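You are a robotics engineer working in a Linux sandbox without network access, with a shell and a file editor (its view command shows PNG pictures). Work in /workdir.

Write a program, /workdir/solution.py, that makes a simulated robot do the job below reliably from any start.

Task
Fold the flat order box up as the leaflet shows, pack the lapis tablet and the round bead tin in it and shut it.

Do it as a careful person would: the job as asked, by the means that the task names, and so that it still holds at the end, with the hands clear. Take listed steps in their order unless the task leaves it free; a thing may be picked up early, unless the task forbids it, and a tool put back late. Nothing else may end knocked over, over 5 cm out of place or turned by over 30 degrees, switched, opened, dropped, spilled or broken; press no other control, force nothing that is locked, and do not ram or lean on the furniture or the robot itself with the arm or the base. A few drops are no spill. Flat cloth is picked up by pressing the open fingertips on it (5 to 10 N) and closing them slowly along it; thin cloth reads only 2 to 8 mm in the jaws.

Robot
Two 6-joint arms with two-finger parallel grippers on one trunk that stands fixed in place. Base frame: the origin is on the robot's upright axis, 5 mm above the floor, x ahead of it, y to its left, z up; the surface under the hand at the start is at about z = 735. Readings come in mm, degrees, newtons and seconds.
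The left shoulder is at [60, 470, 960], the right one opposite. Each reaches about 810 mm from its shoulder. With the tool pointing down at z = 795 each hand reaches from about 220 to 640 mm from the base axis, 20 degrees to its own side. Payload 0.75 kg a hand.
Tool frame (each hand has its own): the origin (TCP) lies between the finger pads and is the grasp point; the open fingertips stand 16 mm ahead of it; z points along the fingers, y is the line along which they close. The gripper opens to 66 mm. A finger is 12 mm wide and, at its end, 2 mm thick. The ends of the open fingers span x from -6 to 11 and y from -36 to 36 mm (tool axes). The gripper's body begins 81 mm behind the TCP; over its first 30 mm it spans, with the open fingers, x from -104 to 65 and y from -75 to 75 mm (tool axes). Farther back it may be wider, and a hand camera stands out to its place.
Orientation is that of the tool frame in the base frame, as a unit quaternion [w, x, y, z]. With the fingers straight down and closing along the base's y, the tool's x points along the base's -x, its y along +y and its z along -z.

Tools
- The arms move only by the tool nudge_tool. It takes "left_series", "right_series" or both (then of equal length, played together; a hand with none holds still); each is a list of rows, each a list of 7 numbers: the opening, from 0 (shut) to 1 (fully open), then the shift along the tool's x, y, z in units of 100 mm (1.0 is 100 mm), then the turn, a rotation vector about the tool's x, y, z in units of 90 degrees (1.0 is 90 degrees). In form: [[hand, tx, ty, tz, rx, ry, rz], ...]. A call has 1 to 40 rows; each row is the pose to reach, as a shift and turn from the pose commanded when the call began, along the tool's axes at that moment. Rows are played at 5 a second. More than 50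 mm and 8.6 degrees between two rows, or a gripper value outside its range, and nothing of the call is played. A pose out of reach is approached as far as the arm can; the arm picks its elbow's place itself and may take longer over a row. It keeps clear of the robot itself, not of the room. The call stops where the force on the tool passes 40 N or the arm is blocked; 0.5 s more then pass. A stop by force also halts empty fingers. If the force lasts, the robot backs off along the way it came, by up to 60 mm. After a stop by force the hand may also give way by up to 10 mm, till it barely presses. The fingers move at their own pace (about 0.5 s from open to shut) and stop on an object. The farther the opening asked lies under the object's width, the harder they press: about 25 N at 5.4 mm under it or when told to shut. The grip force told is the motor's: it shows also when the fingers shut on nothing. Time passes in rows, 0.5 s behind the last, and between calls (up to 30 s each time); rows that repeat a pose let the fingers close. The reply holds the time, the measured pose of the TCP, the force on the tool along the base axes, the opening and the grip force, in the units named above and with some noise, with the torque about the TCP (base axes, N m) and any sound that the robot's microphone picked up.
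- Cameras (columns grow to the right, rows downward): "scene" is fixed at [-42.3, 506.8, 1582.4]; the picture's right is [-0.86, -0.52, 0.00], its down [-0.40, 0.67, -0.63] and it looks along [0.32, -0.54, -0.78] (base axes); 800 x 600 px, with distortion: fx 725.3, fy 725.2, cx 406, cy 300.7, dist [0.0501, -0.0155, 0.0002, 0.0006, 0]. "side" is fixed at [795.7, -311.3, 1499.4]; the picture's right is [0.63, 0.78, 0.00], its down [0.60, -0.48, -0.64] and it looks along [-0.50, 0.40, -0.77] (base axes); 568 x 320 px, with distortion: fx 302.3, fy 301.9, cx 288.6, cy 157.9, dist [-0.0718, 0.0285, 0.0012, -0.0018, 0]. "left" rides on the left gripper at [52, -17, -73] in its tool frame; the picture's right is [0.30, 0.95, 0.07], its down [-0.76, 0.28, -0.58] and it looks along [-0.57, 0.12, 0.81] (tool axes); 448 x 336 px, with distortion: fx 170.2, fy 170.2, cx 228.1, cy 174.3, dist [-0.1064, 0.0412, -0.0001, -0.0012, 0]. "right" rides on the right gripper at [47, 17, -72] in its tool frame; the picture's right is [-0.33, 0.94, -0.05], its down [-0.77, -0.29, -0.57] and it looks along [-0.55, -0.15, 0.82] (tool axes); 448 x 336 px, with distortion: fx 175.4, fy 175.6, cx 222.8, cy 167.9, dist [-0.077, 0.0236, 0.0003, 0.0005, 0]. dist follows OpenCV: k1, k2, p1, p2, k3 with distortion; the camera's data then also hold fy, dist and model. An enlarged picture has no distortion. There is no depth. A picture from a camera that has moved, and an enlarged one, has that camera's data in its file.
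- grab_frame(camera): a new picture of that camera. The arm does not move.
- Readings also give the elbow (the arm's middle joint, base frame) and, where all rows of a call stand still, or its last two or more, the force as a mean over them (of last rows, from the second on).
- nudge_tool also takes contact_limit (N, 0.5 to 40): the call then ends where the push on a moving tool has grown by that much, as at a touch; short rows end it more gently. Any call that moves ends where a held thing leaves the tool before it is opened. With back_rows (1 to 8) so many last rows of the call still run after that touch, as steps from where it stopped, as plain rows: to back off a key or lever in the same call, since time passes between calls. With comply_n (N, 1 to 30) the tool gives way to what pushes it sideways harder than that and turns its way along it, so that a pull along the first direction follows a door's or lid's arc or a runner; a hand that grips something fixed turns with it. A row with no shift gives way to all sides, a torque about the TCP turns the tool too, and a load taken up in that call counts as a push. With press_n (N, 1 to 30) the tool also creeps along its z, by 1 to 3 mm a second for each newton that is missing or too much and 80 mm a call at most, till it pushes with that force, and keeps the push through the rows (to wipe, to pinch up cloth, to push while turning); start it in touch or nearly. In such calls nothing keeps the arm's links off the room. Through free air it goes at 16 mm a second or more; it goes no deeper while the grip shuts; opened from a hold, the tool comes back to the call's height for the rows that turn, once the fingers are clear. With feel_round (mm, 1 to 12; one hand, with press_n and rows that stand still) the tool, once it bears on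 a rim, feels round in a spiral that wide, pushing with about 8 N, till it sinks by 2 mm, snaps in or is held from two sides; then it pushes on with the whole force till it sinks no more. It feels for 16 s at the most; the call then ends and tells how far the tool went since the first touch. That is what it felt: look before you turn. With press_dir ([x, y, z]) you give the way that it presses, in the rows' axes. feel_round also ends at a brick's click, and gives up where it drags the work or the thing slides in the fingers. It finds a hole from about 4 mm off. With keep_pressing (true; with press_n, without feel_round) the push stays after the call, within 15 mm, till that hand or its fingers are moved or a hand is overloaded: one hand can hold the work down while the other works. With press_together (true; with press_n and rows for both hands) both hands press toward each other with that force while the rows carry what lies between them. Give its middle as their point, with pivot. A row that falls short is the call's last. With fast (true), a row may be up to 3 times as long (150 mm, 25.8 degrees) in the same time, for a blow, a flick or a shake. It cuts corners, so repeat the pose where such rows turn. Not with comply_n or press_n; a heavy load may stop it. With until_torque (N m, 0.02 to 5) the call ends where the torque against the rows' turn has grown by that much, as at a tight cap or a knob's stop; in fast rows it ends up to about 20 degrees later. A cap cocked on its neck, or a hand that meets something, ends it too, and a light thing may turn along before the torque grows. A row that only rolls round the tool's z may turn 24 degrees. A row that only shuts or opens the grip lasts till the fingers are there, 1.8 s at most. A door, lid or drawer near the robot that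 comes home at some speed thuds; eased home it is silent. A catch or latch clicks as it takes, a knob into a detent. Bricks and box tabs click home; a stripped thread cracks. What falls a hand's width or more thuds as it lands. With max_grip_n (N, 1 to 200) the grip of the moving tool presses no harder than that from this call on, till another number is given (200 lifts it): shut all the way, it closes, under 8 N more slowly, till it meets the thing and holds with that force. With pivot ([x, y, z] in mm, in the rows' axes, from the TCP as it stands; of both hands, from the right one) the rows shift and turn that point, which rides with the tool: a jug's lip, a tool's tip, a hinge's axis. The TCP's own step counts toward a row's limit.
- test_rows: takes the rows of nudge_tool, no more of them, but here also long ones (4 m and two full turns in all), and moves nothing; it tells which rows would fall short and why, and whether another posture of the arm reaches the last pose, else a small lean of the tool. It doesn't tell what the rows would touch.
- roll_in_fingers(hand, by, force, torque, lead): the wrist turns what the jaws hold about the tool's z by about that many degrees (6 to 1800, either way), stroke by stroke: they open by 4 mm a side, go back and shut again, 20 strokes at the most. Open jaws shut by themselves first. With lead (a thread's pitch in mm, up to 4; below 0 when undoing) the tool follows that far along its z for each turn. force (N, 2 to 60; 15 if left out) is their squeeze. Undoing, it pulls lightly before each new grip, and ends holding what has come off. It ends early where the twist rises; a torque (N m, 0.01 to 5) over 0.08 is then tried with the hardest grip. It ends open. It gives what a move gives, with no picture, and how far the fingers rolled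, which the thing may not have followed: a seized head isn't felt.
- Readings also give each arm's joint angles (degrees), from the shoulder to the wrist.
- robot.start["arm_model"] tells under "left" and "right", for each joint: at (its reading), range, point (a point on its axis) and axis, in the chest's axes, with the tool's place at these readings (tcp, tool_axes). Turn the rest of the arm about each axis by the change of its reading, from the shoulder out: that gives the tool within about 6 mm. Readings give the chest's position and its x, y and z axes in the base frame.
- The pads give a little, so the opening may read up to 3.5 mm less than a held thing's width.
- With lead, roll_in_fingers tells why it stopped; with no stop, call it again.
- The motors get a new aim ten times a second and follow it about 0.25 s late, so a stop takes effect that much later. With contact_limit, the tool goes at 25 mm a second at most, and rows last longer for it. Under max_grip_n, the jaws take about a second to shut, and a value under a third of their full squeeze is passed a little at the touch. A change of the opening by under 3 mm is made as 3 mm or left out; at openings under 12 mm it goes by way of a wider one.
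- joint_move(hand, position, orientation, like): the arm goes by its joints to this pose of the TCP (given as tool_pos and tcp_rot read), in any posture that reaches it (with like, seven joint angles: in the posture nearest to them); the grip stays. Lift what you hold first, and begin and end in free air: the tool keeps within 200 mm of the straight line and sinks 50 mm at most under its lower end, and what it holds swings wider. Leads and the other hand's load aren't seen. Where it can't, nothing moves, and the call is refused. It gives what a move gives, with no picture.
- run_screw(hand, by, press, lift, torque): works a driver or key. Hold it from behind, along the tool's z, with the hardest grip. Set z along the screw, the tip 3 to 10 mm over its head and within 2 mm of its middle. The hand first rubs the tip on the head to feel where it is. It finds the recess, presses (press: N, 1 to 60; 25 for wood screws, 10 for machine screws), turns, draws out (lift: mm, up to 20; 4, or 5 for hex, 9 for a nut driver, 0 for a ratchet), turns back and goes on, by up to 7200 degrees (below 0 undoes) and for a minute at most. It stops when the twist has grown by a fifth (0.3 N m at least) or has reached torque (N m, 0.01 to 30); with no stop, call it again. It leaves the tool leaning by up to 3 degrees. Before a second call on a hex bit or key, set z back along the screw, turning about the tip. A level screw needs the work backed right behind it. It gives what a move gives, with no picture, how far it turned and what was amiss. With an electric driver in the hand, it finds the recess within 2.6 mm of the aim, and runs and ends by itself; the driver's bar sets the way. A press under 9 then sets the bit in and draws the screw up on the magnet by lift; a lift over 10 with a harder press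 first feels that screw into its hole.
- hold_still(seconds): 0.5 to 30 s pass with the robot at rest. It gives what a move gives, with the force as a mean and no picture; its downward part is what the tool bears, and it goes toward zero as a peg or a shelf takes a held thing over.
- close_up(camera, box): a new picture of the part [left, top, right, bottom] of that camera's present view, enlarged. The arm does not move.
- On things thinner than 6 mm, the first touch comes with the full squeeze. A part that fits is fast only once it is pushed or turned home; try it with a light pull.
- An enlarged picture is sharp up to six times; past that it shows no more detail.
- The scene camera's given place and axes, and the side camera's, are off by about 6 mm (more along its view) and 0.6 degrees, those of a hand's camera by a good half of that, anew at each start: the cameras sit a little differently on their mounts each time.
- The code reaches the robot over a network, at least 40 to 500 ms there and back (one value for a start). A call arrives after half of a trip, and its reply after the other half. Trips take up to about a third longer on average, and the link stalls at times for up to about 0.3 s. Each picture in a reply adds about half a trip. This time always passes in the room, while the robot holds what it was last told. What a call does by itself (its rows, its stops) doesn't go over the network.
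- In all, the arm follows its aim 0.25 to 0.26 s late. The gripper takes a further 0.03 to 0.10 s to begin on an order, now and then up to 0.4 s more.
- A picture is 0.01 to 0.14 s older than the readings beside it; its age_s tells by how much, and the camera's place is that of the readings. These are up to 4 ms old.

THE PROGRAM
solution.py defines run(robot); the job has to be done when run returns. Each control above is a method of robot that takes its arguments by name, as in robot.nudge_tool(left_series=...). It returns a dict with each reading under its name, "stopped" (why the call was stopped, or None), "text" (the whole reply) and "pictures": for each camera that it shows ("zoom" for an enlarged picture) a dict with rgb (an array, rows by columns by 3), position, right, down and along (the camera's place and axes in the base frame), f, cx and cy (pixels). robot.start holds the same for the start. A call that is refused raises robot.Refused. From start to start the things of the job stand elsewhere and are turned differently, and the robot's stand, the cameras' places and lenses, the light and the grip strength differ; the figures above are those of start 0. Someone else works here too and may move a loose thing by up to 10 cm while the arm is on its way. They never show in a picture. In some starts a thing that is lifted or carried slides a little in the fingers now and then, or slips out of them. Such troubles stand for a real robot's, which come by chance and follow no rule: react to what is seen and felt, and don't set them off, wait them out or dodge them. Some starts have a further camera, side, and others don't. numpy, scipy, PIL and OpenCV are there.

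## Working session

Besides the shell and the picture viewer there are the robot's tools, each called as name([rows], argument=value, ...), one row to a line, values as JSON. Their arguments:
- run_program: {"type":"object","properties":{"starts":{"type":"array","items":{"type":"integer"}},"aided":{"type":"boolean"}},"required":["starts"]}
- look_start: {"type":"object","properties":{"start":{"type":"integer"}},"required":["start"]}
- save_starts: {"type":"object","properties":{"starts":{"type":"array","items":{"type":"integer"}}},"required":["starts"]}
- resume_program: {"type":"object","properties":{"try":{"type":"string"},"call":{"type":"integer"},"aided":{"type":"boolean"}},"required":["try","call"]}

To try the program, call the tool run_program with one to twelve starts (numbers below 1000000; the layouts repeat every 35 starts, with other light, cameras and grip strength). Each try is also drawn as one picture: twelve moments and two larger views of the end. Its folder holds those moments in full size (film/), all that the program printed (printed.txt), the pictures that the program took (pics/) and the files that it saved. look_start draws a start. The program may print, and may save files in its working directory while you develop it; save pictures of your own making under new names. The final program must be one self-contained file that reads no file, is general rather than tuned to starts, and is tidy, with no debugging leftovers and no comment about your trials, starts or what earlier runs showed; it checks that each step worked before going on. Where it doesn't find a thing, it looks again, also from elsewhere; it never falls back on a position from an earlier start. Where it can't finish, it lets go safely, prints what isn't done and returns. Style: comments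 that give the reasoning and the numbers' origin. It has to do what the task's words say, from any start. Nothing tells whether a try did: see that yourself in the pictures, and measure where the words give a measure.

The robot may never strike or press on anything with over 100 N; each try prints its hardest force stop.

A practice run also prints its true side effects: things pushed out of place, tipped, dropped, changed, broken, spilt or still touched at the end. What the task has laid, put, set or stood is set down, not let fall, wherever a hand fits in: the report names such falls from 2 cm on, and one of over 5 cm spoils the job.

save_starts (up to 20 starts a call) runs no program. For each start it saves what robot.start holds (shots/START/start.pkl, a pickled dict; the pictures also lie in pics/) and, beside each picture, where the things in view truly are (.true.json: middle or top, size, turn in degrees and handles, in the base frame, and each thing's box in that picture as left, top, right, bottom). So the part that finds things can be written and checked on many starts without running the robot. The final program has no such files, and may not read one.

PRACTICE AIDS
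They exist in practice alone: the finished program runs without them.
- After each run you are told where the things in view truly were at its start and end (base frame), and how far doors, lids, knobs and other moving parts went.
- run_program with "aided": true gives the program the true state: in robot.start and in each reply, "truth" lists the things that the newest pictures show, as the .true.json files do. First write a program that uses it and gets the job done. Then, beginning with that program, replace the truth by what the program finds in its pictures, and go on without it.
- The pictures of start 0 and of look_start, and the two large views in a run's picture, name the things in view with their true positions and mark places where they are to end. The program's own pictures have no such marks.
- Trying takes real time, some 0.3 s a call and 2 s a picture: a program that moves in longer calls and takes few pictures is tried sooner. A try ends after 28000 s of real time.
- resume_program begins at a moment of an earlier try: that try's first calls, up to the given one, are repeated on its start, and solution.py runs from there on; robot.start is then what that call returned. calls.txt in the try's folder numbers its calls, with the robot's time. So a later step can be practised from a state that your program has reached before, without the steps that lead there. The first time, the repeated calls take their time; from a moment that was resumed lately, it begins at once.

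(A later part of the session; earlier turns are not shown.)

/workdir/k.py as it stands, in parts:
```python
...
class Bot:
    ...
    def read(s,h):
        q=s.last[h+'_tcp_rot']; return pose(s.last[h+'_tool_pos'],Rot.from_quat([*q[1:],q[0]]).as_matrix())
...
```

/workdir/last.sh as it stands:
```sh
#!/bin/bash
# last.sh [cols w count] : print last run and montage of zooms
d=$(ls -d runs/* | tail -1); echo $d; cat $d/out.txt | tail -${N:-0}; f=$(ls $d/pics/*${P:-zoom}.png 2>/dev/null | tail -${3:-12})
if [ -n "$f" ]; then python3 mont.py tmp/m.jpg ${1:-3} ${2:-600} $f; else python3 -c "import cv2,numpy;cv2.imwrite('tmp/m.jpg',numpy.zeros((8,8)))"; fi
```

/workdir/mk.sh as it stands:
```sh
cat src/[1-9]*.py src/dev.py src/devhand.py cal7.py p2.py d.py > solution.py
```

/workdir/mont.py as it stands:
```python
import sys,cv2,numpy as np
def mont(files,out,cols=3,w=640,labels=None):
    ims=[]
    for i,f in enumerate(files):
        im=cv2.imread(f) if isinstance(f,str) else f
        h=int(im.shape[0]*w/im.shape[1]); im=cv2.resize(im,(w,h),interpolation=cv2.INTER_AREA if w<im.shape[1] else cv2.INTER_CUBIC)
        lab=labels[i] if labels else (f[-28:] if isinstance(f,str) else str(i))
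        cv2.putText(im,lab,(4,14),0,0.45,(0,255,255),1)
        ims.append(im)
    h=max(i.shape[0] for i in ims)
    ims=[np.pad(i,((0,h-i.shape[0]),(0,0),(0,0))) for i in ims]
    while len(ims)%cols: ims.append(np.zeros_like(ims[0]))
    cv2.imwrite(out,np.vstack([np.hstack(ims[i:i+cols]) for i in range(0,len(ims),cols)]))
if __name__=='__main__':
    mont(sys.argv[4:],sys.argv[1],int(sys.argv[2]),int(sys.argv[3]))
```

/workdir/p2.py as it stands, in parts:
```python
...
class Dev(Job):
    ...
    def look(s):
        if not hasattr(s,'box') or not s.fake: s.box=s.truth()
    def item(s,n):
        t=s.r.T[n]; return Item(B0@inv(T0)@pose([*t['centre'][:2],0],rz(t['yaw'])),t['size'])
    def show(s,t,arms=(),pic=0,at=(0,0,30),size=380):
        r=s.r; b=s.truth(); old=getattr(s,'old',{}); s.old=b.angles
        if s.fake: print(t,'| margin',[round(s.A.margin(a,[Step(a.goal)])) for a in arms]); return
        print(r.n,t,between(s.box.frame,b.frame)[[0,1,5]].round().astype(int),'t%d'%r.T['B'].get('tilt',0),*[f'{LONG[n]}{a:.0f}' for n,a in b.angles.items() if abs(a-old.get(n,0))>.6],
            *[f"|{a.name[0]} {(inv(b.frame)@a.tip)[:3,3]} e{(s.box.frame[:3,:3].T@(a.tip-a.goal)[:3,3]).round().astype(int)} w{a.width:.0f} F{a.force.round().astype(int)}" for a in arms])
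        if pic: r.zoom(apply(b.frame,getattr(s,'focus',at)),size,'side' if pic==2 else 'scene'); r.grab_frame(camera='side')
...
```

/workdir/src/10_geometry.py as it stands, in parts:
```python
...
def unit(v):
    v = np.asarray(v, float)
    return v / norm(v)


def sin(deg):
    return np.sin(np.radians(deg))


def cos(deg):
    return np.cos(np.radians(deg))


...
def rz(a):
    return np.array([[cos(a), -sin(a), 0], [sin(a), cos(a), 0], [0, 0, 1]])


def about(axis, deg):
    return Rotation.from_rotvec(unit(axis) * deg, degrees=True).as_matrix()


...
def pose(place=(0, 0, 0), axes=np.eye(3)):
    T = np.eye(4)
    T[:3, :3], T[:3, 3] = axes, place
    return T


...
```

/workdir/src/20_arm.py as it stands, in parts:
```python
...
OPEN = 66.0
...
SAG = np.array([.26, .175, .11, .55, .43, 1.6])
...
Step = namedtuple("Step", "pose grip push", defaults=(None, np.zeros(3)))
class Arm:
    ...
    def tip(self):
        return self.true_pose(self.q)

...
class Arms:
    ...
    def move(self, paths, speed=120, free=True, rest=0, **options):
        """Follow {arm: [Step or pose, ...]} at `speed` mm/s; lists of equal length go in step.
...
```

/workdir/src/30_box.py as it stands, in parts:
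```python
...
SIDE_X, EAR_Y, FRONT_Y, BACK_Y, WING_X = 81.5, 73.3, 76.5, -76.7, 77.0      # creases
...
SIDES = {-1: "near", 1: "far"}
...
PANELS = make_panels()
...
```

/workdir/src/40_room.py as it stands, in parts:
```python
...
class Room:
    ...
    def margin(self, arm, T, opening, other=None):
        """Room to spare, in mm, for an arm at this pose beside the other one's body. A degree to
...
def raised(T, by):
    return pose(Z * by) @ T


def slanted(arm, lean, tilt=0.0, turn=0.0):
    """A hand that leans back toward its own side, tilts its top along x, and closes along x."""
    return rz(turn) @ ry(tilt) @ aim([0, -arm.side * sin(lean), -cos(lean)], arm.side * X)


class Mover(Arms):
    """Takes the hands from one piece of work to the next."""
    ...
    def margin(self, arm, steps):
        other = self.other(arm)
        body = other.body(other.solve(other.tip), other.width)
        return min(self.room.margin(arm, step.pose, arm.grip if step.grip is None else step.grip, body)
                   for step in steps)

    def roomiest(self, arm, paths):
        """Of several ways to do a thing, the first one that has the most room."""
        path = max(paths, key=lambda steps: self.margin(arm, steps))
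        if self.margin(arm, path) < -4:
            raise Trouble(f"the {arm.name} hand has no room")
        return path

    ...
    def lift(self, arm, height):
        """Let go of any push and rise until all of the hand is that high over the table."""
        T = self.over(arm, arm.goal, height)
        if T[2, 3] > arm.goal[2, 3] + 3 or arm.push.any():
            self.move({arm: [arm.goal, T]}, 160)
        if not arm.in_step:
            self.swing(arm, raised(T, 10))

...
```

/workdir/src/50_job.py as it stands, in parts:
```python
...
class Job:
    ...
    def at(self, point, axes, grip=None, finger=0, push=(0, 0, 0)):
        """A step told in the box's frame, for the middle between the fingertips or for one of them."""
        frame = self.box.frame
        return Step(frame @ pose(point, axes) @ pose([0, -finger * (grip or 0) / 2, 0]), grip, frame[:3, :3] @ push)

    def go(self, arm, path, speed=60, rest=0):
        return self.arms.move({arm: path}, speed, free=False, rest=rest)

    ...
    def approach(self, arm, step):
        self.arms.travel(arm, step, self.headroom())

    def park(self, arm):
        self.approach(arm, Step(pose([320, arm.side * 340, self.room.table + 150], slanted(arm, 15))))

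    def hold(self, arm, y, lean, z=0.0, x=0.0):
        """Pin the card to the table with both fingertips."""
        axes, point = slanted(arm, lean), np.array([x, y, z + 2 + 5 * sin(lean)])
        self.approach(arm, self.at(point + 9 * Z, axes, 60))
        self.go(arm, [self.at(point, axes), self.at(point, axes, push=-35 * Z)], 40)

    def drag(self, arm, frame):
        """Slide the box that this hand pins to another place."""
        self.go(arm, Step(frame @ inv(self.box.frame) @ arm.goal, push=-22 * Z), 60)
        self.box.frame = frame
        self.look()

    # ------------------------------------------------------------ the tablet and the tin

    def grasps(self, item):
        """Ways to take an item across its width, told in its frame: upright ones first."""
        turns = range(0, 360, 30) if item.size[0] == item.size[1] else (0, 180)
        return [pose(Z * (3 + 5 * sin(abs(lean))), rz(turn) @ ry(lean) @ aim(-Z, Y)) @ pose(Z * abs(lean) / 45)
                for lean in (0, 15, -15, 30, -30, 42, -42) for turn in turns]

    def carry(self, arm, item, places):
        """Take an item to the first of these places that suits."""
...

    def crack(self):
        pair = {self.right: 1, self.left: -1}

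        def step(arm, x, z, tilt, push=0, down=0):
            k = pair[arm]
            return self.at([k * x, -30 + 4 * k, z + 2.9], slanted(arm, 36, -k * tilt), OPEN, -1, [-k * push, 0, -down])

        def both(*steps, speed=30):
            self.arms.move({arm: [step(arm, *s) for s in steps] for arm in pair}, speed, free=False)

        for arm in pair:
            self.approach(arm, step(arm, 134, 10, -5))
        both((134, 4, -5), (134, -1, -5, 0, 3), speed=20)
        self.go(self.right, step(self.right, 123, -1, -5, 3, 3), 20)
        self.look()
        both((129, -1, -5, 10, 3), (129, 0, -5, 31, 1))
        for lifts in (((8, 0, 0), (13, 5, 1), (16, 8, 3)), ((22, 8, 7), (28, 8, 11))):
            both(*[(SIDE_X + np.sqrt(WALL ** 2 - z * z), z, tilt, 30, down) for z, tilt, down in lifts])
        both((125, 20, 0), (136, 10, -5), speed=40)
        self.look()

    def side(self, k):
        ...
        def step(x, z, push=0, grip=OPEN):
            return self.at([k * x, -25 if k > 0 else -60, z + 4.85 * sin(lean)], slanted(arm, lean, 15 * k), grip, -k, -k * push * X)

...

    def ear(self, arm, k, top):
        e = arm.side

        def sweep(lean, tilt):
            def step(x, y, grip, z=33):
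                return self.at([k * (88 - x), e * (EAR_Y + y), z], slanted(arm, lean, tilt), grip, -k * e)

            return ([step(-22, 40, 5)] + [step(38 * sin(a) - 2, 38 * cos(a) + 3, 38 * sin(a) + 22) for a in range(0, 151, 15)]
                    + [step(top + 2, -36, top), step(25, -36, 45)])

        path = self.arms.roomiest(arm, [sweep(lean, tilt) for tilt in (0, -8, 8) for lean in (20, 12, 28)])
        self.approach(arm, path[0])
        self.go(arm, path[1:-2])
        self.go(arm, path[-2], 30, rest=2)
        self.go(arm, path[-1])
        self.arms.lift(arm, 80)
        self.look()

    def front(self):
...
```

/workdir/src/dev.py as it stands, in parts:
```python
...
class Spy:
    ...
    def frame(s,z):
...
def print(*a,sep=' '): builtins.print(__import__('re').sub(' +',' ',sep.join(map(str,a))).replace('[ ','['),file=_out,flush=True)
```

View /workdir/tmp/m.jpg

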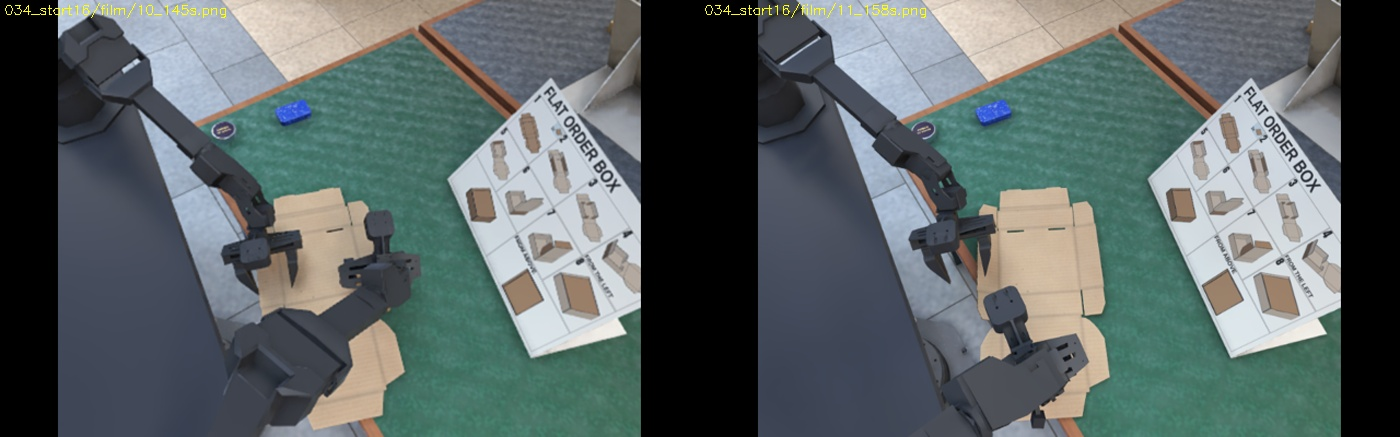

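```bash
cd /workdir
cat > d.py <<'E'
def steps(j,L,R):
    z=j.room.table
    j.hold(R,-40,15)
    for d in((0,-60,0),(30,0,0)):
        F=j.box.frame@pose(d); j.go(R,Step(F@inv(j.box.frame)@R.goal,push=-35*Z)); j.box.frame=F
    j.look(); j.park(R); j.hold(L,30,38); j.go(L,Step(L.goal,push=-48*Z))
    for tilt in(0,12):
        print('outer',tilt)
        def f(x,z,p=0,d=0): return j.at([x,-40,z+2.2],slanted(R,27,tilt),0,0,[-p,0,-d])
        j.approach(R,f(138,8)); j.go(R,[f(138,3),f(138,-1,0,4),f(129,-1,4,4)],20)
        for p in(12,22): j.go(R,f(131,0,p,3),20)
        j.go(R,f(140,3)); j.look()
    def f(x,z,t,p=0,d=0): return j.at([x,-40,z+2.2],slanted(R,27,t),66,-1,[-p,0,-d])
    j.approach(R,f(135,8,5)); j.go(R,[f(135,3,5),f(135,-1,5,0,4),f(127,-1,5,4,4)],20)
    j.go(R,f(129,0,5,24,2),20)
    for z,t in((6,0),(12,-5),(18,-8),(24,-8)): j.go(R,f(81.5+(48**2-z*z)**.5,z,t,24),20)
    j.go(R,f(140,10,0))
E
bash mk.sh; python3 fake.py 16; uniq -c out.txt | cut -c1-150 | grep -v 'margin \[[12][0-9]'
```

```text
      1  File "solution.py", line 838, in hold
      1  self.approach(arm, self.at(point + 9 * Z, axes, 60))
      1  File "solution.py", line 830, in approach
      1  self.arms.travel(arm, step, self.headroom())
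      1  File "solution.py", line 797, in travel
      1  raise Trouble(f"the {arm.name} hand has no way through")
      1 <run_path>.Trouble: the left hand has no way through
      1 
```

```bash
cd /workdir && sed -i 's/for d in((0,-60,0),(30,0,0))/for d in((0,-60,0),(15,0,0),(-15,20,0))/; s/j.hold(L,30,38)/j.hold(L,0,38,x=-10)/' d.py && python3 - <<'E'
s=open('src/50_job.py').read()
s=s.replace('''        axes, point = slanted(arm, lean), np.array([x, y, z + 2 + 5 * sin(lean)])
        self.approach(arm, self.at(point + 9 * Z, axes, 60))
        self.go(arm, [self.at(point, axes), self.at(point, axes, push=-35 * Z)], 40)''','''        step, = self.arms.roomiest(arm, [[self.at([x, y, z + 2 + 5 * sin(lean)], slanted(arm, lean, 0, turn * arm.side), 60)]
                                         for turn in (0, 15, 30, 45)])
        self.approach(arm, step._replace(pose=raised(step.pose, 9)))
        self.go(arm, [step, step._replace(push=-35 * Z)], 40)''')
open('src/50_job.py','w').write(s)
E
bash mk.sh; python3 fake.py 16; uniq -c out.txt | cut -c1-150 | grep -v 'margin \[[12][0-9]'
```

```text
      1 outer 0
      1 outer 12
      1 steps | margin [9]
      1 steps | margin [6]
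```

resume_program(try="033_start16", call=37, aided=true)

```text
start 16: the program ran to its end; ended at 121 s after 60 calls; force stops 1, the hardest at 40 N; side effects: order box is still touched; picture: runs/035_start16/film.png
truly, at the start (base frame, mm): flat order box middle [427.0, -49.0, 750.0], turned 161.0 degrees; lapis tablet middle [497.0, 169.0, 757.0], turned -121.0 degrees; flat order box inside top [426.0, -51.0, 752.0], turned 161.0 degrees; round bead tin middle [468.0, 249.0, 758.0], turned -21.0 degrees; flat order box right front ear middle [361.0, 82.0, 750.0], turned to -0.0 degrees (shut 90.0, open 0.0); flat order box inner wall middle [478.0, 97.0, 750.0], turned to -0.0 degrees (shut 90.0, open 0.0); flat order box wall top middle [469.0, 72.0, 750.0], turned to -0.0 degrees (shut 90.0, open 0.0); flat order box front wall middle [460.0, 46.0, 750.0], turned to -0.0 degrees (shut 90.0, open 0.0); flat order box right back ear middle [294.0, -109.0, 750.0], turned to 0.0 degrees (shut 90.0, open 0.0); flat order box right side middle [327.0, -14.0, 750.0], turned to -0.0 degrees (shut 90.0, open 0.0); flat order box back wall middle [393.0, -144.0, 750.0], turned to -0.0 degrees (shut 90.0, open 0.0); flat order box right lid wing middle [270.0, -206.0, 750.0], turned to 0.0 degrees (shut 90.0, open 0.0); flat order box lid middle [361.0, -234.0, 750.0], turned to -0.0 degrees (shut 90.0, open 0.0); flat order box left front ear middle [560.0, 12.0, 750.0], turned to -0.0 degrees (shut 90.0, open 0.0); flat order box left back ear middle [493.0, -179.0, 750.0], turned to 0.0 degrees (shut 90.0, open 0.0); flat order box left side middle [526.0, -84.0, 750.0], turned to -0.0 degrees (shut 90.0, open 0.0)
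truly, at the end (base frame, mm): flat order box middle [415.0, -87.0, 750.0], turned 158.0 degrees; lapis tablet middle [497.0, 169.0, 757.0], turned -121.0 degrees; flat order box inside top [415.0, -89.0, 752.0], turned 158.0 degrees; round bead tin middle [468.0, 249.0, 758.0], turned -21.0 degrees; flat order box left side middle [513.0, -126.0, 754.0], turned to 8.7 degrees (shut 90.0, open 0.0); flat order box left back ear middle [476.0, -219.0, 754.0], turned to 0.1 degrees (shut 90.0, open 0.0); flat order box right side middle [317.0, -48.0, 750.0], turned to 0.1 degrees (shut 90.0, open 0.0); flat order box front wall middle [453.0, 7.0, 750.0], turned to 0.2 degrees (shut 90.0, open 0.0); flat order box back wall middle [378.0, -181.0, 750.0], turned to 0.0 degrees (shut 90.0, open 0.0); flat order box wall top middle [463.0, 32.0, 750.0], turned to -0.0 degrees (shut 90.0, open 0.0); flat order box right front ear middle [355.0, 47.0, 750.0], turned to 0.1 degrees (shut 90.0, open 0.0); flat order box right back ear middle [280.0, -141.0, 750.0], turned to 0.1 degrees (shut 90.0, open 0.0); flat order box left front ear middle [551.0, -31.0, 754.0], turned to 0.1 degrees (shut 90.0, open 0.0); flat order box inner wall middle [473.0, 57.0, 750.0], turned to -0.0 degrees (shut 90.0, open 0.0); flat order box left lid wing middle [430.0, -307.0, 750.0], turned to 0.0 degrees (shut 90.0, open 0.0); flat order box lid middle [343.0, -269.0, 750.0], turned to -0.0 degrees (shut 90.0, open 0.0)
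truly, parts that move: flat order box right front ear turns from 90 (shut) to 0 (open) degrees: -0 at the start, -0 to 0.1 on the way, 0.1 at the end; flat order box inner wall turns from 90 (shut) to 0 (open) degrees: -0 at the start, -0 to -0 on the way, -0 at the end; flat order box wall top turns from 90 (shut) to 0 (open) degrees: -0 at the start, -0 to -0 on the way, -0 at the end; flat order box front wall turns from 90 (shut) to 0 (open) degrees: -0 at the start, -0 to 0.2 on the way, 0.2 at the end; flat order box right back ear turns from 90 (shut) to 0 (open) degrees: 0 at the start, 0 to 0.1 on the way, 0.1 at the end; flat order box right side turns from 90 (shut) to 0 (open) degrees: -0 at the start, -0 to 0.1 on the way, 0.1 at the end; flat order box back wall turns from 90 (shut) to 0 (open) degrees: -0 at the start, -0 to 0.1 on the way, 0 at the end; flat order box right lid wing turns from 90 (shut) to 0 (open) degrees: 0 at the start, 0 to 0 on the way, -0 at the end
```

```bash
cd /workdir && N=100 bash last.sh 4 400 16 2>/dev/null
```

```text
runs/035_start16
 # 0 start None taken
10 hold [0 0 0] t0 |r [1. -41.3 3.9] e[1 -1 1] w60 F[5 4 23]
11 steps [-2 -49 -1] t0 |r [-0.2 -49.9 3.9] e[-4 1 1] w60 F[6 9 12]
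12 steps [2 12 -1] t0 |r [0.9 -49.8 3.9] e[-13 2 1] w58 F[-18 -2 30]
 # 13 nudge_tool stopped in row 2 (right hand): the force on the tool passed its limit at 40 N (the readings are from after the stop); the commanded pose is now the measured one stopped in row 2 (right hand): the force on the tool passed its limit at 40 N (the readings are from after the stop); the commanded pose is now the measured one
13 steps [-10 20 -2] t0 |r [0.1 -49.6 3.9] e[0 0 0] w60 F[5 4 4]
28 hold [0 0 0] t0 |l [-8.4 -2.7 6.5] e[1 -3 1] w60 F[1 1 25]
29 steps [-1 1 0] t0 |l [-8.5 -3.1 6.2] e[1 -2 1] w60 F[8 -12 29]
outer 0
35 steps [-1 1 0] t0 |r [131.6 -41.4 1.6] e[1 -1 0] w0 F[12 2 1]
36 steps [-1 1 0] t0 |r [130.7 -38.7 3.8] e[-1 2 2] w0 F[1 -5 2]
37 steps [-1 1 0] t0 |r [130.6 -38.8 3.1] e[-2 2 1] w0 F[22 -3 2]
38 steps [-1 1 0] t0 Ls1 |r [144.8 -38. 8.3] e[3 2 3] w0 F[-8 -3 2]
outer 12
46 steps [0 0 0] t0 |r [131.4 -39.8 2. ] e[2 0 1] w0 F[15 1 -3]
47 steps [0 0 0] t0 |r [131.1 -40.1 2.9] e[0 0 1] w0 F[9 -2 2]
48 steps [-1 0 0] t0 |r [130.9 -40.1 2.3] e[-1 -1 0] w0 F[16 -7 2]
49 steps [-1 0 0] t0 |r [138.6 -39.6 4.5] e[-3 -1 -1] w0 F[-8 -3 2]
54 steps [0 0 0] t0 |r [96.8 -39.5 4.7] e[3 1 1] w66 F[14 1 -4]
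55 steps [0 0 0] t0 |r [96.3 -39.7 5.9] e[0 0 1] w66 F[16 -7 1]
56 steps [0 0 0] t0 Ls9 |r [95.5 -40. 9.3] e[-1 0 1] w66 F[23 -4 -4]
57 steps [0 0 0] t0 Ls14 |r [94.8 -40.1 11.2] e[-1 -1 0] w66 F[20 -5 -4]
58 steps [0 0 0] t0 Ls22 |r [93. -40. 15.7] e[-1 -1 0] w66 F[20 -4 -3]
59 steps [-1 0 0] t0 Ls33 |r [89.6 -40.1 23.4] e[-2 -1 2] w66 F[16 -7 0]
60 steps [-1 0 0] t0 Ls9 |r [110.7 -41.9 7.8] e[3 -3 -4] w66 F[-7 -3 2]
```

```bash
cd /workdir
python3 - <<'E'
s=open('src/50_job.py').read()
a=s.index('    def crack(self)'); b=s.index('    def ear(self')
s=s[:a]+'''    def bear(self, arm, step, most=30):
        """Push the harder the more the fingertips lag, until they are where the step wants them."""
        for _ in range(6):
            lag = step.pose[:3, 3] - arm.tip[:3, 3]
            if norm(lag) < 1.2:
                break
            push = arm.push + lag
            if not self.go(arm, step._replace(push=push * min(1, most / norm(push))), 30):
                break

    def fold(self, name, along, angle, rest):
        arm, panel = self.right, PANELS[name]
        out, axis = panel.out, np.cross(Z, panel.out)
        length = (panel.outline @ out[:2]).max() - panel.hinge @ out

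        def plan(lean, ramp):
            def step(x, z, tilt, grip, push=0, down=0):
                axes = about(axis, tilt) @ slanted(arm, lean, 0, 90 * out[1])
                return self.at(panel.hinge + along * abs(axis) + x * out + (z + 4.85 * sin(lean)) * Z, axes, grip,
                               np.sign(axes[:, 1] @ out), -push * out - down * Z)

            def arc(a, depth, push):
                x, z = (length * np.array([cos(a), sin(a)]) + [3.5 * sin(a), 1.5 - 1.5 * cos(a)]
                        - depth * np.array([cos(max(a, 65)), sin(max(a, 65))]))
                return step(x, z, ramp, 0, push * sin(max(a, 70)), -push * cos(max(a, 70)))

            return [
                [step(length + 6, 8, 5, 50)],
                [step(length + 6, 3, 5, 50), step(length + 6, -1, 5, 50, 0, 4), step(length - 2, -1, 5, 50, 4, 4)],
                [step(length, 0, 5, 50, 24, 2)] + [step(length * cos(a), length * sin(a), tilt, 50, 24)
                                                   for a, tilt in ((7, 0), (15, -5), (22, -8), (32, -8))],
                [step(length + 5, 26, 0, 50), step(length + 20, 26, 0, 0), step(length + 12, 2, ramp, 0)],
                [step(length - 3, 2, ramp, 0, 5), arc(20, 9, 8), arc(35, 11, 8)],
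                [arc(a, 12, 12) for a in np.linspace(50, angle, 7)],
                [arc(a, 10, 0) for a in np.linspace(angle, angle / 2, 4)] + [step(length / 2, 65, ramp, 0)]]

        plans = [plan(lean, ramp) for ramp in (5, -3) for lean in (27, 18, 10)]
        begin, land, crack, again, under, over, away = max(plans, key=lambda p: self.arms.margin(arm, sum(p, [])))
        self.approach(arm, *begin)
        self.go(arm, land, 20)
        self.go(arm, crack, 25)
        self.go(arm, again, 70)
        self.go(arm, under, 30)
        self.go(arm, over, 60)
        self.bear(arm, over[-1])
        self.go(arm, Step(arm.goal, None, arm.push), rest=rest)
        self.go(arm, away, 80)
        self.look()

    def slide(self, arm, shift):
        """Wipe the flat blank along under both fingertips."""
        step = self.at([0, -30, 4], slanted(arm, 15), 60)
        self.approach(arm, step._replace(pose=raised(step.pose, 5)))
        self.arms.move({arm: [step] * 6 + [Step(pose(shift) @ step.pose)]}, 40, False, press_n=5,
                       press_dir=(-step.pose[2, :3]).tolist())
        arm.in_step = False
        self.arms.lift(arm, 50)
        self.look()

    def shift(self, arm, k, frame):
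        """Carry the box by a raised side."""
        a = self.box.angles[SIDES[k] + " side"]
        grasps = [self.at([k * (SIDE_X + 24 * cos(a)), y, 1.5 + 24 * sin(a)], slanted(arm, lean, k * (87 - a)), 30)
                  for lean in (15, 30, 5) for y in (-25, 25)]
        change = frame @ inv(self.box.frame)
        take, put = self.arms.roomiest(arm, [[grasp, Step(change @ grasp.pose, 0)] for grasp in grasps])
        self.approach(arm, take)
        self.go(arm, take._replace(grip=0), rest=3)
        self.go(arm, put, 80)
        self.go(arm, put._replace(grip=30), rest=2)
        self.box.frame = frame
        self.look()

'''+s[b:]
a=s.index('    def drag(self'); b=s.index('    # ------------------------------------------------------------ the tablet')
s=s[:a]+s[b:]
s=s.replace("turn * arm.side), 60)]","turn * arm.side), 14)]").replace("push=-35 * Z","push=-45 * Z")
open('src/50_job.py','w').write(s)
E
cat > d.py <<'E'
def steps(j,L,R):
    z=j.room.table
    j.carry(L,j.item('round bead tin'),[pose([380,350,z])])
    j.carry(L,j.item('lapis tablet'),[pose([540,320,z],rz(t)) for t in(0,90)]); j.park(L)
    j.slide(R,[-30,-80,0]); j.slide(R,[20,30,0]); j.park(R)
    j.hold(L,10,38,x=-10); j.fold('far side',-25,133,35); j.park(L); j.shift(R,1,pose([420,-90,z]))
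    j.park(R); j.hold(L,20,38,x=10); j.fold('near side',-50,133,35)
    j.ear(R,-1,10); j.ear(R,1,10); j.park(R); j.show('back ears',pic=1); j.shift(L,-1,pose([400,40,z])); j.park(L); j.hold(R,-88,25)
    j.ear(L,-1,16); j.ear(L,1,16); j.park(L); j.show('front ears',pic=1); j.film=('front',); j.focus=(0,70,30); j.front()
E
bash mk.sh; sed -i 's/arm.in_step = False\n        self.arms.lift/&/' src/50_job.py; python3 - <<'E'
s=open('/workdir/src/50_job.py').read()
s=s.replace("        self.arms.lift(arm, 50)\n","        self.arms.lift(arm, 50)\n        self.box.frame = pose(shift) @ self.box.frame\n")
open('/workdir/src/50_job.py','w').write(s)
E
bash mk.sh; python3 fake.py 16; uniq -c out.txt | cut -c1-150 | grep -v 'margin \[[12][0-9]'
```

```text
      1 hands 15 [array([-114., 28., -112.]), array([-90., 28., -112.])]
      1 hands 13 [array([-114., 28., -112.]), array([-90., 28., -112.])]
      1  File "solution.py", line 1128, in steps
      1  j.hold(L,10,38,x=-10); j.fold('far side',-25,133,35); j.park(L); j.shift(R,1,pose([420,-90,z]))
      1  File "solution.py", line 929, in shift
      1  take, put = self.arms.roomiest(arm, [[grasp, Step(change @ grasp.pose, 0)] for grasp in grasps])
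      1  File "solution.py", line 761, in roomiest
      1  raise Trouble(f"the {arm.name} hand has no room")
      1 <run_path>.Trouble: the right hand has no room
      1 
```

```bash
cd /workdir && python3 - <<'E'
s=open('/workdir/src/50_job.py').read()
s=s.replace("        self.go(arm, away, 80)\n","        self.go(arm, away, 80)\n        self.box.angles[name] = .63 * (angle - 10)\n")
open('/workdir/src/50_job.py','w').write(s)
E
bash mk.sh; cat > chk.sh <<'E'
bash mk.sh; python3 fake.py ${1:-16} | uniq | head; uniq -c out.txt | cut -c1-150 | grep -v 'margin \[[12][0-9]' | tr -s ' '
E
bash chk.sh
```

```text
 1 hands 15 [array([-114., 28., -112.]), array([-90., 28., -112.])]
 1 hands 13 [array([-114., 28., -112.]), array([-90., 28., -112.])]
 1 hands 10 [array([-42., -35., -131.]), array([-114., -28., -112.])]
 1 hands 9 [array([-67., -28., -142.]), array([-114., -28., -112.])]
 1 hands 10 [array([-67., -28., -142.]), array([-114., -28., -112.])]
 1 hands 10 [array([-67., -28., -142.]), array([-114., -28., -112.])]
 1 hands 8 [array([-67., -28., -142.]), array([-114., -28., -112.])]
 1 back ears | margin []
 1 front ears | margin []
```

resume_program(try="033_start16", call=37, aided=true)

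```text
start 16: the program ran to its end; ended at 189 s after 97 calls; force stops 0; side effects: none; picture: runs/036_start16/film.png
truly, at the start (base frame, mm): flat order box middle [427.0, -49.0, 750.0], turned 161.0 degrees; lapis tablet middle [497.0, 169.0, 757.0], turned -121.0 degrees; flat order box inside top [426.0, -51.0, 752.0], turned 161.0 degrees; round bead tin middle [468.0, 249.0, 758.0], turned -21.0 degrees; flat order box right front ear middle [361.0, 82.0, 750.0], turned to -0.0 degrees (shut 90.0, open 0.0); flat order box inner wall middle [478.0, 97.0, 750.0], turned to -0.0 degrees (shut 90.0, open 0.0); flat order box wall top middle [469.0, 72.0, 750.0], turned to -0.0 degrees (shut 90.0, open 0.0); flat order box front wall middle [460.0, 46.0, 750.0], turned to -0.0 degrees (shut 90.0, open 0.0); flat order box right back ear middle [294.0, -109.0, 750.0], turned to 0.0 degrees (shut 90.0, open 0.0); flat order box right side middle [327.0, -14.0, 750.0], turned to -0.0 degrees (shut 90.0, open 0.0); flat order box back wall middle [393.0, -144.0, 750.0], turned to -0.0 degrees (shut 90.0, open 0.0); flat order box right lid wing middle [270.0, -206.0, 750.0], turned to 0.0 degrees (shut 90.0, open 0.0); flat order box lid middle [361.0, -234.0, 750.0], turned to -0.0 degrees (shut 90.0, open 0.0); flat order box left front ear middle [560.0, 12.0, 750.0], turned to -0.0 degrees (shut 90.0, open 0.0); flat order box left back ear middle [493.0, -179.0, 750.0], turned to 0.0 degrees (shut 90.0, open 0.0); flat order box left side middle [526.0, -84.0, 750.0], turned to -0.0 degrees (shut 90.0, open 0.0)
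truly, at the end (base frame, mm): flat order box middle [416.0, -86.0, 750.0], turned 162.0 degrees; lapis tablet middle [542.0, 313.0, 757.0], turned -1.0 degrees; flat order box inside top [415.0, -88.0, 752.0], turned 162.0 degrees; round bead tin middle [389.0, 346.0, 758.0], turned 0.0 degrees; flat order box left side middle [516.0, -118.0, 753.0], turned to 6.1 degrees (shut 90.0, open 0.0); flat order box left back ear middle [486.0, -214.0, 753.0], turned to 0.0 degrees (shut 90.0, open 0.0); flat order box left front ear middle [547.0, -20.0, 753.0], turned to 0.0 degrees (shut 90.0, open 0.0); flat order box back wall middle [385.0, -182.0, 750.0], turned to -0.0 degrees (shut 90.0, open 0.0); flat order box front wall middle [446.0, 10.0, 750.0], turned to 0.1 degrees (shut 90.0, open 0.0); flat order box left lid wing middle [446.0, -305.0, 750.0], turned to 0.0 degrees (shut 90.0, open 0.0); flat order box wall top middle [454.0, 36.0, 750.0], turned to -0.0 degrees (shut 90.0, open 0.0); flat order box lid middle [357.0, -273.0, 750.0], turned to 0.0 degrees (shut 90.0, open 0.0); flat order box inner wall middle [462.0, 62.0, 750.0], turned to -0.0 degrees (shut 90.0, open 0.0); flat order box right side middle [315.0, -54.0, 750.0], turned to 0.0 degrees (shut 90.0, open 0.0); flat order box right back ear middle [285.0, -150.0, 750.0], turned to 0.0 degrees (shut 90.0, open 0.0); flat order box right front ear middle [346.0, 43.0, 750.0], turned to 0.0 degrees (shut 90.0, open 0.0)
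truly, parts that move: flat order box right front ear turns from 90 (shut) to 0 (open) degrees: -0 at the start, -0 to -0 on the way, 0 at the end; flat order box inner wall turns from 90 (shut) to 0 (open) degrees: -0 at the start, -0 to -0 on the way, -0 at the end; flat order box wall top turns from 90 (shut) to 0 (open) degrees: -0 at the start, -0 to -0 on the way, -0 at the end; flat order box front wall turns from 90 (shut) to 0 (open) degrees: -0 at the start, -0 to 0.1 on the way, 0.1 at the end; flat order box right back ear turns from 90 (shut) to 0 (open) degrees: 0 at the start, 0 to 0 on the way, 0 at the end; flat order box right side turns from 90 (shut) to 0 (open) degrees: -0 at the start, -0 to -0 on the way, 0 at the end; flat order box back wall turns from 90 (shut) to 0 (open) degrees: -0 at the start, -0 to -0 on the way, -0 at the end; flat order box right lid wing turns from 90 (shut) to 0 (open) degrees: 0 at the start, 0 to 0 on the way, -0 at the end
```

```bash
cd /workdir && N=100 bash last.sh 4 400 16 2>/dev/null | grep -v carry
```

```text
runs/036_start16
 # 0 start None taken
71 hold [0 0 0] t0 |l [-6.8 7.6 6.2] e[3 -2 1] w14 F[8 -10 25]
78 fold [-1 0 0] t0 |r [104.2 -23.6 4.4] e[1 2 1] w51 F[14 4 -4]
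79 fold [-2 0 0] t0 Ls3 |r [68.4 -14.3 16.6] e[-31 10 -7] w50 F[6 4 -4]
80 fold [-2 0 0] t0 |r [144.7 -22.4 6.1] e[1 2 2] w0 F[-8 -4 2]
81 fold [-2 0 0] t0 Ls6 |r [108.6 -16.8 23.2] e[-12 7 3] w0 F[8 3 -4]
82 fold [-2 0 0] t0 |r [46.5 -21.8 22.4] e[-16 3 -8] w0 F[7 5 -4]
83 bear [-2 0 0] t0 |r [66.5 -30.5 22.9] e[4 -6 -8] w0 F[-2 -2 -3]
84 bear [-2 0 0] t0 |r [64.8 -23.3 31. ] e[3 1 0] w0 F[-2 -1 -3]
85 bear [-2 0 0] t0 |r [62.7 -20.9 31.9] e[1 4 1] w0 F[2 0 -3]
86 bear [-2 0 0] t0 |r [62.7 -21.4 31.4] e[1 3 1] w0 F[1 1 -3]
87 bear [-2 0 0] t0 |r [63. -22.3 31.4] e[1 2 1] w0 F[3 3 -3]
88 bear [-2 0 0] t0 |r [63. -23.4 30.9] e[1 1 0] w0 F[3 2 -2]
89 fold [-2 0 0] t0 |r [63. -23.4 30.9] e[1 1 0] w0 F[3 3 -3]
90 fold [-2 0 0] t0 |r [110.8 -22.6 69.6] e[3 2 2] w0 F[-2 0 -5]
 File "solution.py", line 1129, in steps
 j.hold(L,10,38,x=-10); j.fold('far side',-25,133,35); j.park(L); j.shift(R,1,pose([420,-90,z]))
 File "solution.py", line 930, in shift
 take, put = self.arms.roomiest(arm, [[grasp, Step(change @ grasp.pose, 0)] for grasp in grasps])
 File "solution.py", line 761, in roomiest
 raise Trouble(f"the {arm.name} hand has no room")
<run_path>.Trouble: the right hand has no room
```

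```bash
cd /workdir && python3 - <<'E'
s=open('src/50_job.py').read()
a=s.index('    def fold(self'); b=s.index('    def slide(self')
s=s[:a]+'''    def get_under(self, arm, step, length, force):
        """Work a fingertip under an edge that lies on the table."""
        self.approach(arm, step(length + 6, 8))
        for _ in range(5):
            self.go(arm, [step(length + 6, 3), step(length + 6, -1, 0, 4), step(length - 2, -1, 3, 4),
                          step(length - 4, 0, force / 2, 3)], 20)
            inward = unit((step(0, 0).pose - step(length, 0).pose)[:3, 3])
            if (arm.tip - step(length, 0).pose)[:3, 3] @ inward > 5:
                return
            self.go(arm, [step(length, 0, force, 3)], 20)
            self.go(arm, [step(length * cos(a), length * sin(a), force) for a in (8, 16)], 20)
            self.go(arm, [step(length * cos(a), length * sin(a), force) for a in (26,)], 20)
            self.go(arm, [step(length + 3, length * sin(22)), step(length + 9, 12)], 60)

    def fold(self, name, along, angle, rest):
        arm, panel = self.right, PANELS[name]
        out, axis = panel.out, np.cross(Z, panel.out)
        length = (panel.outline @ out[:2]).max() - panel.hinge @ out

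        def stance(lean, tilt):
            axes = about(axis, tilt) @ slanted(arm, lean, 0, 90 * out[1])

            def step(x, z, push=0, down=0, grip=OPEN):
                return self.at(panel.hinge + along * abs(axis) + x * out + (z + 4.85 * sin(lean)) * Z, axes, grip,
                               np.sign(axes[:, 1] @ out), -push * out - down * Z)

            return step

        def arc(a, depth, push):
            b = max(a, 70)
            return (length * cos(a) + 1.5 * sin(a) - depth * cos(b), 1.5 + length * sin(a) - 1.5 * cos(a) - depth * sin(b),
                    push * sin(b), -push * cos(b), OPEN - a / 3)

        step = max([stance(lean, tilt) for tilt in (15, 8) for lean in (27, 18, 10)], key=lambda step: self.arms.margin(
            arm, [step(length + 6, 0), step(*arc(70, 12, 0)), step(*arc(angle, 12, 0))]))
        self.get_under(arm, step, length, 28)
        self.go(arm, [step(*arc(35, 14, 8))], 30)
        self.go(arm, [step(*arc(a, 12, 12)) for a in np.linspace(50, angle, 7)], 60)
        self.bear(arm, step(*arc(angle, 12, 12)))
        self.go(arm, Step(arm.goal, None, arm.push), rest=rest)
        self.go(arm, [step(*arc(a, 10, 0)) for a in np.linspace(angle, angle / 2, 4)] + [step(length / 2, 65, 0, 0, 50)], 80)
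        self.box.angles[name] = .63 * (angle - 10)
        self.look()

'''+s[b:]
open('src/50_job.py','w').write(s)
s=open('d.py').read()
a=s.index("    j.carry(L,j.item('round"); b=s.index("j.fold('far side'")
open('d.py','w').write(s[:a]+'    '+s[b:])
E
sed -n 106,110p runs/036_start16/calls.txt; bash mk.sh
```

```text
106 140.5 s nudge_tool
107 141.3 s nudge_tool
108 143.7 s nudge_tool
109 146.1 s nudge_tool
110 147.2 s nudge_tool
```

resume_program(try="036_start16", call=108, aided=true)

```text
start 16: the program ran to its end; ended at 403 s after 199 calls; force stops 0; side effects: order box back is still touched; picture: runs/037_start16/film.png
truly, at the start (base frame, mm): flat order box middle [427.0, -49.0, 750.0], turned 161.0 degrees; lapis tablet middle [497.0, 169.0, 757.0], turned -121.0 degrees; flat order box inside top [426.0, -51.0, 752.0], turned 161.0 degrees; round bead tin middle [468.0, 249.0, 758.0], turned -21.0 degrees; flat order box right front ear middle [361.0, 82.0, 750.0], turned to -0.0 degrees (shut 90.0, open 0.0); flat order box inner wall middle [478.0, 97.0, 750.0], turned to -0.0 degrees (shut 90.0, open 0.0); flat order box wall top middle [469.0, 72.0, 750.0], turned to -0.0 degrees (shut 90.0, open 0.0); flat order box front wall middle [460.0, 46.0, 750.0], turned to -0.0 degrees (shut 90.0, open 0.0); flat order box right back ear middle [294.0, -109.0, 750.0], turned to 0.0 degrees (shut 90.0, open 0.0); flat order box right side middle [327.0, -14.0, 750.0], turned to -0.0 degrees (shut 90.0, open 0.0); flat order box back wall middle [393.0, -144.0, 750.0], turned to -0.0 degrees (shut 90.0, open 0.0); flat order box right lid wing middle [270.0, -206.0, 750.0], turned to 0.0 degrees (shut 90.0, open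 0.0); flat order box lid middle [361.0, -234.0, 750.0], turned to -0.0 degrees (shut 90.0, open 0.0); flat order box left front ear middle [560.0, 12.0, 750.0], turned to -0.0 degrees (shut 90.0, open 0.0); flat order box left back ear middle [493.0, -179.0, 750.0], turned to 0.0 degrees (shut 90.0, open 0.0); flat order box left side middle [526.0, -84.0, 750.0], turned to -0.0 degrees (shut 90.0, open 0.0)
truly, at the end (base frame, mm): flat order box middle [411.0, 22.0, 750.0], turned 176.0 degrees; lapis tablet middle [542.0, 313.0, 757.0], turned -1.0 degrees; flat order box inside top [410.0, 21.0, 752.0], turned 176.0 degrees; round bead tin middle [389.0, 346.0, 758.0], turned 0.0 degrees; flat order box back wall middle [404.0, -78.0, 750.0], turned to 0.0 degrees (shut 90.0, open 0.0); flat order box front wall middle [417.0, 123.0, 750.0], turned to -0.1 degrees (shut 90.0, open 0.0); flat order box right front ear middle [346.0, 100.0, 786.0], turned to 89.4 degrees (shut 90.0, open 0.0); flat order box wall top middle [418.0, 150.0, 750.0], turned to 1.1 degrees (shut 90.0, open 0.0); flat order box right back ear middle [335.0, -46.0, 785.0], turned to 90.3 degrees (shut 90.0, open 0.0); flat order box left back ear middle [473.0, -54.0, 783.0], turned to 90.6 degrees (shut 90.0, open 0.0); flat order box left front ear middle [480.0, 93.0, 784.0], turned to 87.0 degrees (shut 90.0, open 0.0); flat order box inner wall middle [420.0, 177.0, 751.0], turned to 1.2 degrees (shut 90.0, open 0.0); flat order box lid middle [398.0, -173.0, 750.0], turned to 0.0 degrees (shut 90.0, open 0.0); flat order box right side middle [317.0, 28.0, 771.0], turned to 58.2 degrees (shut 90.0, open 0.0); flat order box left side middle [502.0, 17.0, 772.0], turned to 65.7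 degrees (shut 90.0, open 0.0); flat order box right lid wing middle [303.0, -171.0, 750.0], turned to 0.4 degrees (shut 90.0, open 0.0)
truly, parts that move: flat order box right front ear turns from 90 (shut) to 0 (open) degrees: -0 at the start, -0 to 168.1 on the way, 89.4 at the end; flat order box inner wall turns from 90 (shut) to 0 (open) degrees: -0 at the start, -0 to 1.2 on the way, 1.2 at the end; flat order box wall top turns from 90 (shut) to 0 (open) degrees: -0 at the start, -0 to 1.1 on the way, 1.1 at the end; flat order box front wall turns from 90 (shut) to 0 (open) degrees: -0 at the start, -0.4 to 0.9 on the way, -0.1 at the end; flat order box right back ear turns from 90 (shut) to 0 (open) degrees: 0 at the start, 0 to 171.4 on the way, 90.3 at the end; flat order box right side turns from 90 (shut) to 0 (open) degrees: -0 at the start, -0 to 127.2 on the way, 58.2 at the end; flat order box back wall turns from 90 (shut) to 0 (open) degrees: -0 at the start, -1 to 1.1 on the way, 0 at the end; flat order box right lid wing turns from 90 (shut) to 0 (open) degrees: 0 at the start, 0 to 0.4 on the way, 0.4 at the end
```

```bash
cd /workdir && N=100 bash last.sh 4 400 16 2>/dev/null | grep -v carry
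```

```text
runs/037_start16
10 get_under [-2 0 0] t0 Ls3 |r [97.6 -24.5 13.4] e[2 0 3] w66 F[16 -2 -3]
11 get_under [-3 0 -1] t0 Ls-0 |r [97.1 -25.4 11.5] e[-3 -2 1] w66 F[10 -12 6]
12 get_under [-3 0 -1] t0 Ls20 |r [94.9 -25.1 27.4] e[-5 -2 3] w66 F[17 -9 0]
13 get_under [-3 0 -1] t0 Ls7 |r [57. -7.7 34.7] e[-39 16 3] w66 F[5 3 -2]
14 get_under [-3 0 -1] t0 |r [109.9 -22.7 22.1] e[0 0 -1] w66 F[-10 -4 2]
15 get_under [-3 0 -1] t0 Ls10 |r [95.7 -21.8 13.7] e[-2 1 3] w66 F[14 -4 -2]
16 fold [-4 0 -1] t0 Ls28 |r [96.5 -21.3 26.3] e[1 1 3] w55 F[14 2 -6]
17 fold [-4 0 -1] t0 Ls138 Lf-6 Lb-6 |r [42.5 -18.7 33.8] e[-10 5 0] w22 F[9 1 12]
18 bear [-4 0 -1] t0 Ls131 Lf-1 Lb-1 |r [52.2 -27.2 31. ] e[0 -3 -3] w22 F[-2 -1 2]
19 bear [-4 0 -1] t0 Ls127 |r [53.9 -27.6 31.3] e[2 -4 -2] w22 F[-3 -4 1]
20 bear [-4 0 -1] t0 |r [53.9 -26.9 31.8] e[2 -3 -2] w22 F[2 -2 0]
21 bear [-4 0 -1] t0 Ls130 |r [51.8 -24.8 32.2] e[-1 -1 -2] w22 F[0 -4 -1]
22 bear [-4 0 -1] t0 |r [51.4 -22.7 33.2] e[-1 1 0] w22 F[0 -4 0]
23 bear [-4 0 -1] t0 Ls128 |r [51.7 -21.8 33.9] e[-1 2 0] w22 F[1 -2 -1]
24 fold [-4 0 -1] t0 |r [51.8 -21.8 33.9] e[-1 2 0] w22 F[1 -3 0]
25 fold [-4 0 -1] t0 Ls72 |r [85.9 -20.1 74.6] e[0 3 1] w50 F[-2 0 -4]
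39 shift [1 8 0] t0 Ls74 |r [88.3 -32. 24.4] e[0 1 0] w2 F[-2 0 1]
40 shift [2 0 17] t0 |r [88. -31.8 25.1] e[-4 -1 1] w2 F[-10 -4 2]
41 shift [2 0 18] t0 Ls72 |r [87.3 -32.4 24.7] e[-4 -1 0] w30 F[-6 -4 2]
52 hold [0 0 0] t0 |l [9.3 17.5 6.2] e[-1 -2 1] w14 F[9 -12 28]
59 get_under [4 3 2] t0 Rs3 |r [-95.9 -58.2 7.1] e[4 -9 -2] w66 F[-15 -6 0]
60 fold [7 4 3] t0 Rs17 |r [-98.9 -57.2 17.1] e[3 -9 -5] w56 F[-12 -6 -6]
61 fold [9 5 4] t0 Rs127 |r [-50.5 -57.8 32.6] e[11 -6 0] w21 F[-6 -3 7]
62 bear [9 5 4] t0 Rs113 |r [-60.3 -48.1 32. ] e[0 3 0] w21 F[0 0 0]
63 bear [9 5 4] t0 Rs111 |r [-61.5 -48.2 31.8] e[-1 3 -1] w21 F[-1 1 1]
64 bear [9 5 4] t0 |r [-61.7 -48.7 31.6] e[-1 2 -1] w22 F[-2 3 0]
65 bear [9 5 4] t0 |r [-61.5 -50. 31. ] e[-1 1 -1] w22 F[-2 5 0]
66 bear [9 5 4] t0 Rs112 |r [-60.7 -51. 30.9] e[0 0 -1] w22 F[-2 4 0]
67 bear [9 5 4] t0 |r [-60.6 -51.6 30.8] e[0 -1 -2] w22 F[-4 4 -1]
68 fold [9 5 4] t0 |r [-60.6 -51.6 30.8] e[0 -1 -2] w22 F[-3 2 1]
69 fold [9 5 4] t0 Rs65 |r [-92. -46.1 74.2] e[2 2 2] w50 F[0 -2 -3]
77 ear [0 0 0] t0 Rs57 Rb151 |r [-95.5 -38.5 32.8] e[-4 5 0] w41 F[-4 -5 3]
78 ear [0 0 0] t0 Rs86 Rb171 |r [-80.1 -36.8 32.3] e[1 1 -1] w10 F[-6 -5 2]
79 ear [0 0 0] t0 Rs60 Rb148 |r [-87.8 -30.9 34.7] e[-3 7 2] w45 F[6 4 -4]
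88 ear [0 0 0] t0 Rs58 Ls64 Rb90 Lb145 |r [90.2 -44.7 31.4] e[-1 -1 -2] w41 F[-10 -6 1]
89 ear [0 0 0] t0 Ls86 Lb171 |r [81.5 -39.2 33.4] e[1 -2 0] w10 F[11 4 -2]
90 ear [0 0 0] t0 Ls70 Lb145 |r [84.6 -38.5 31.7] e[-1 -1 -1] w45 F[-9 -5 1]
98 back ears [0 0 0] t0 Ls66 Lb91
108 shift [4 -6 -1] t0 Rs58 |l [-94.1 36.1 21.6] e[5 7 0] w2 F[2 4 6]
109 shift [-15 110 -5] t1 Rs60 Bk-1 |l [-93.6 37. 24.2] e[5 4 2] w2 F[2 -7 -4]
110 shift [-15 110 -5] t0 |l [-93.4 36.8 24.5] e[5 4 3] w30 F[2 -6 -4]
121 hold [3 0 -1] t0 |r [-2.4 -88.1 4.9] e[0 0 1] w14 F[1 0 31]
128 ear [4 0 -1] t0 Rs57 Rf154 |l [-98.4 41.2 31.7] e[-3 0 -1] w41 F[-3 5 2]
129 ear [4 0 -1] t0 Rs78 Rf168 |l [-84.9 36.2 31.5] e[-3 0 -2] w15 F[-5 6 1]
130 ear [4 0 -1] t0 Rs59 Rf154 |l [-94.4 32.2 32.8] e[-5 -3 0] w45 F[6 -5 -3]
139 ear [0 0 0] t0 Rs58 Ls66 Rf90 Lf147 |l [88.9 43.5 30.6] e[-3 0 -2] w41 F[-9 7 0]
140 ear [0 0 0] t1 Ls86 Lf165 Bk1 |l [78.4 37.6 35.1] e[0 0 2] w15 F[11 -6 -4]
141 ear [0 0 0] t0 Ls69 Lf146 Bk-0 |l [84.3 37.9 31.4] e[-1 1 -2] w45 F[-10 6 2]
149 front ears [0 0 0] t0 Ls66 Lf87
158 front [0 0 0] t0 |l [-2.3 160.6 21.6] e[-2 -2 0] w60 F[-8 6 10]
161 front [0 -1 0] t1 |l [-1.4 157. 25.1] e[-1 1 3] w61 F[6 8 -6]
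164 front [0 -1 0] t0 F-0 |l [-16.2 133.8 47.8] e[-17 -20 4] w60 F[0 1 -4]
167 front [0 -1 0] t0 |l [-12.1 130.7 58.3] e[-13 -19 5] w60 F[-1 1 -4]
170 front [0 -1 0] t0 |l [-0. 165.6 21.9] e[-1 0 1] w60 F[-7 4 6]
173 front [0 -1 0] t0 |l [5.7 155.3 22.8] e[6 14 -4] w63 F[-1 24 -4]
176 front [4 -5 -1] t0 T1 I1 |l [-14.9 46. 60.3] e[-10 -11 0] w60 F[-5 4 2]
179 front [4 -5 -1] t0 |l [-10.2 169.4 44. ] e[-3 0 -1] w0 F[1 -1 2]
182 front [4 -5 -1] t0 |l [-19.4 57.1 65.7] e[-14 -12 -5] w33 F[-4 4 1]
185 front [4 -5 -1] t0 |l [-19.8 61.1 32.8] e[-15 -2 -14] w44 F[-6 6 1]
188 front [4 -5 -1] t0 |l [-17.4 66.5 18.7] e[-12 0 -8] w33 F[-5 6 2]
191 front [4 -5 -1] t0 |l [-17.1 79. 11.1] e[-12 1 -5] w10 F[-6 6 2]
194 front [4 -5 -1] t0 |l [-17. 79.7 10.8] e[-11 2 -6] w0 F[-4 6 1]
197 front [4 -5 -1] t0 |l [-16.6 76.5 11.4] e[-11 2 -6] w30 F[-5 6 0]
```

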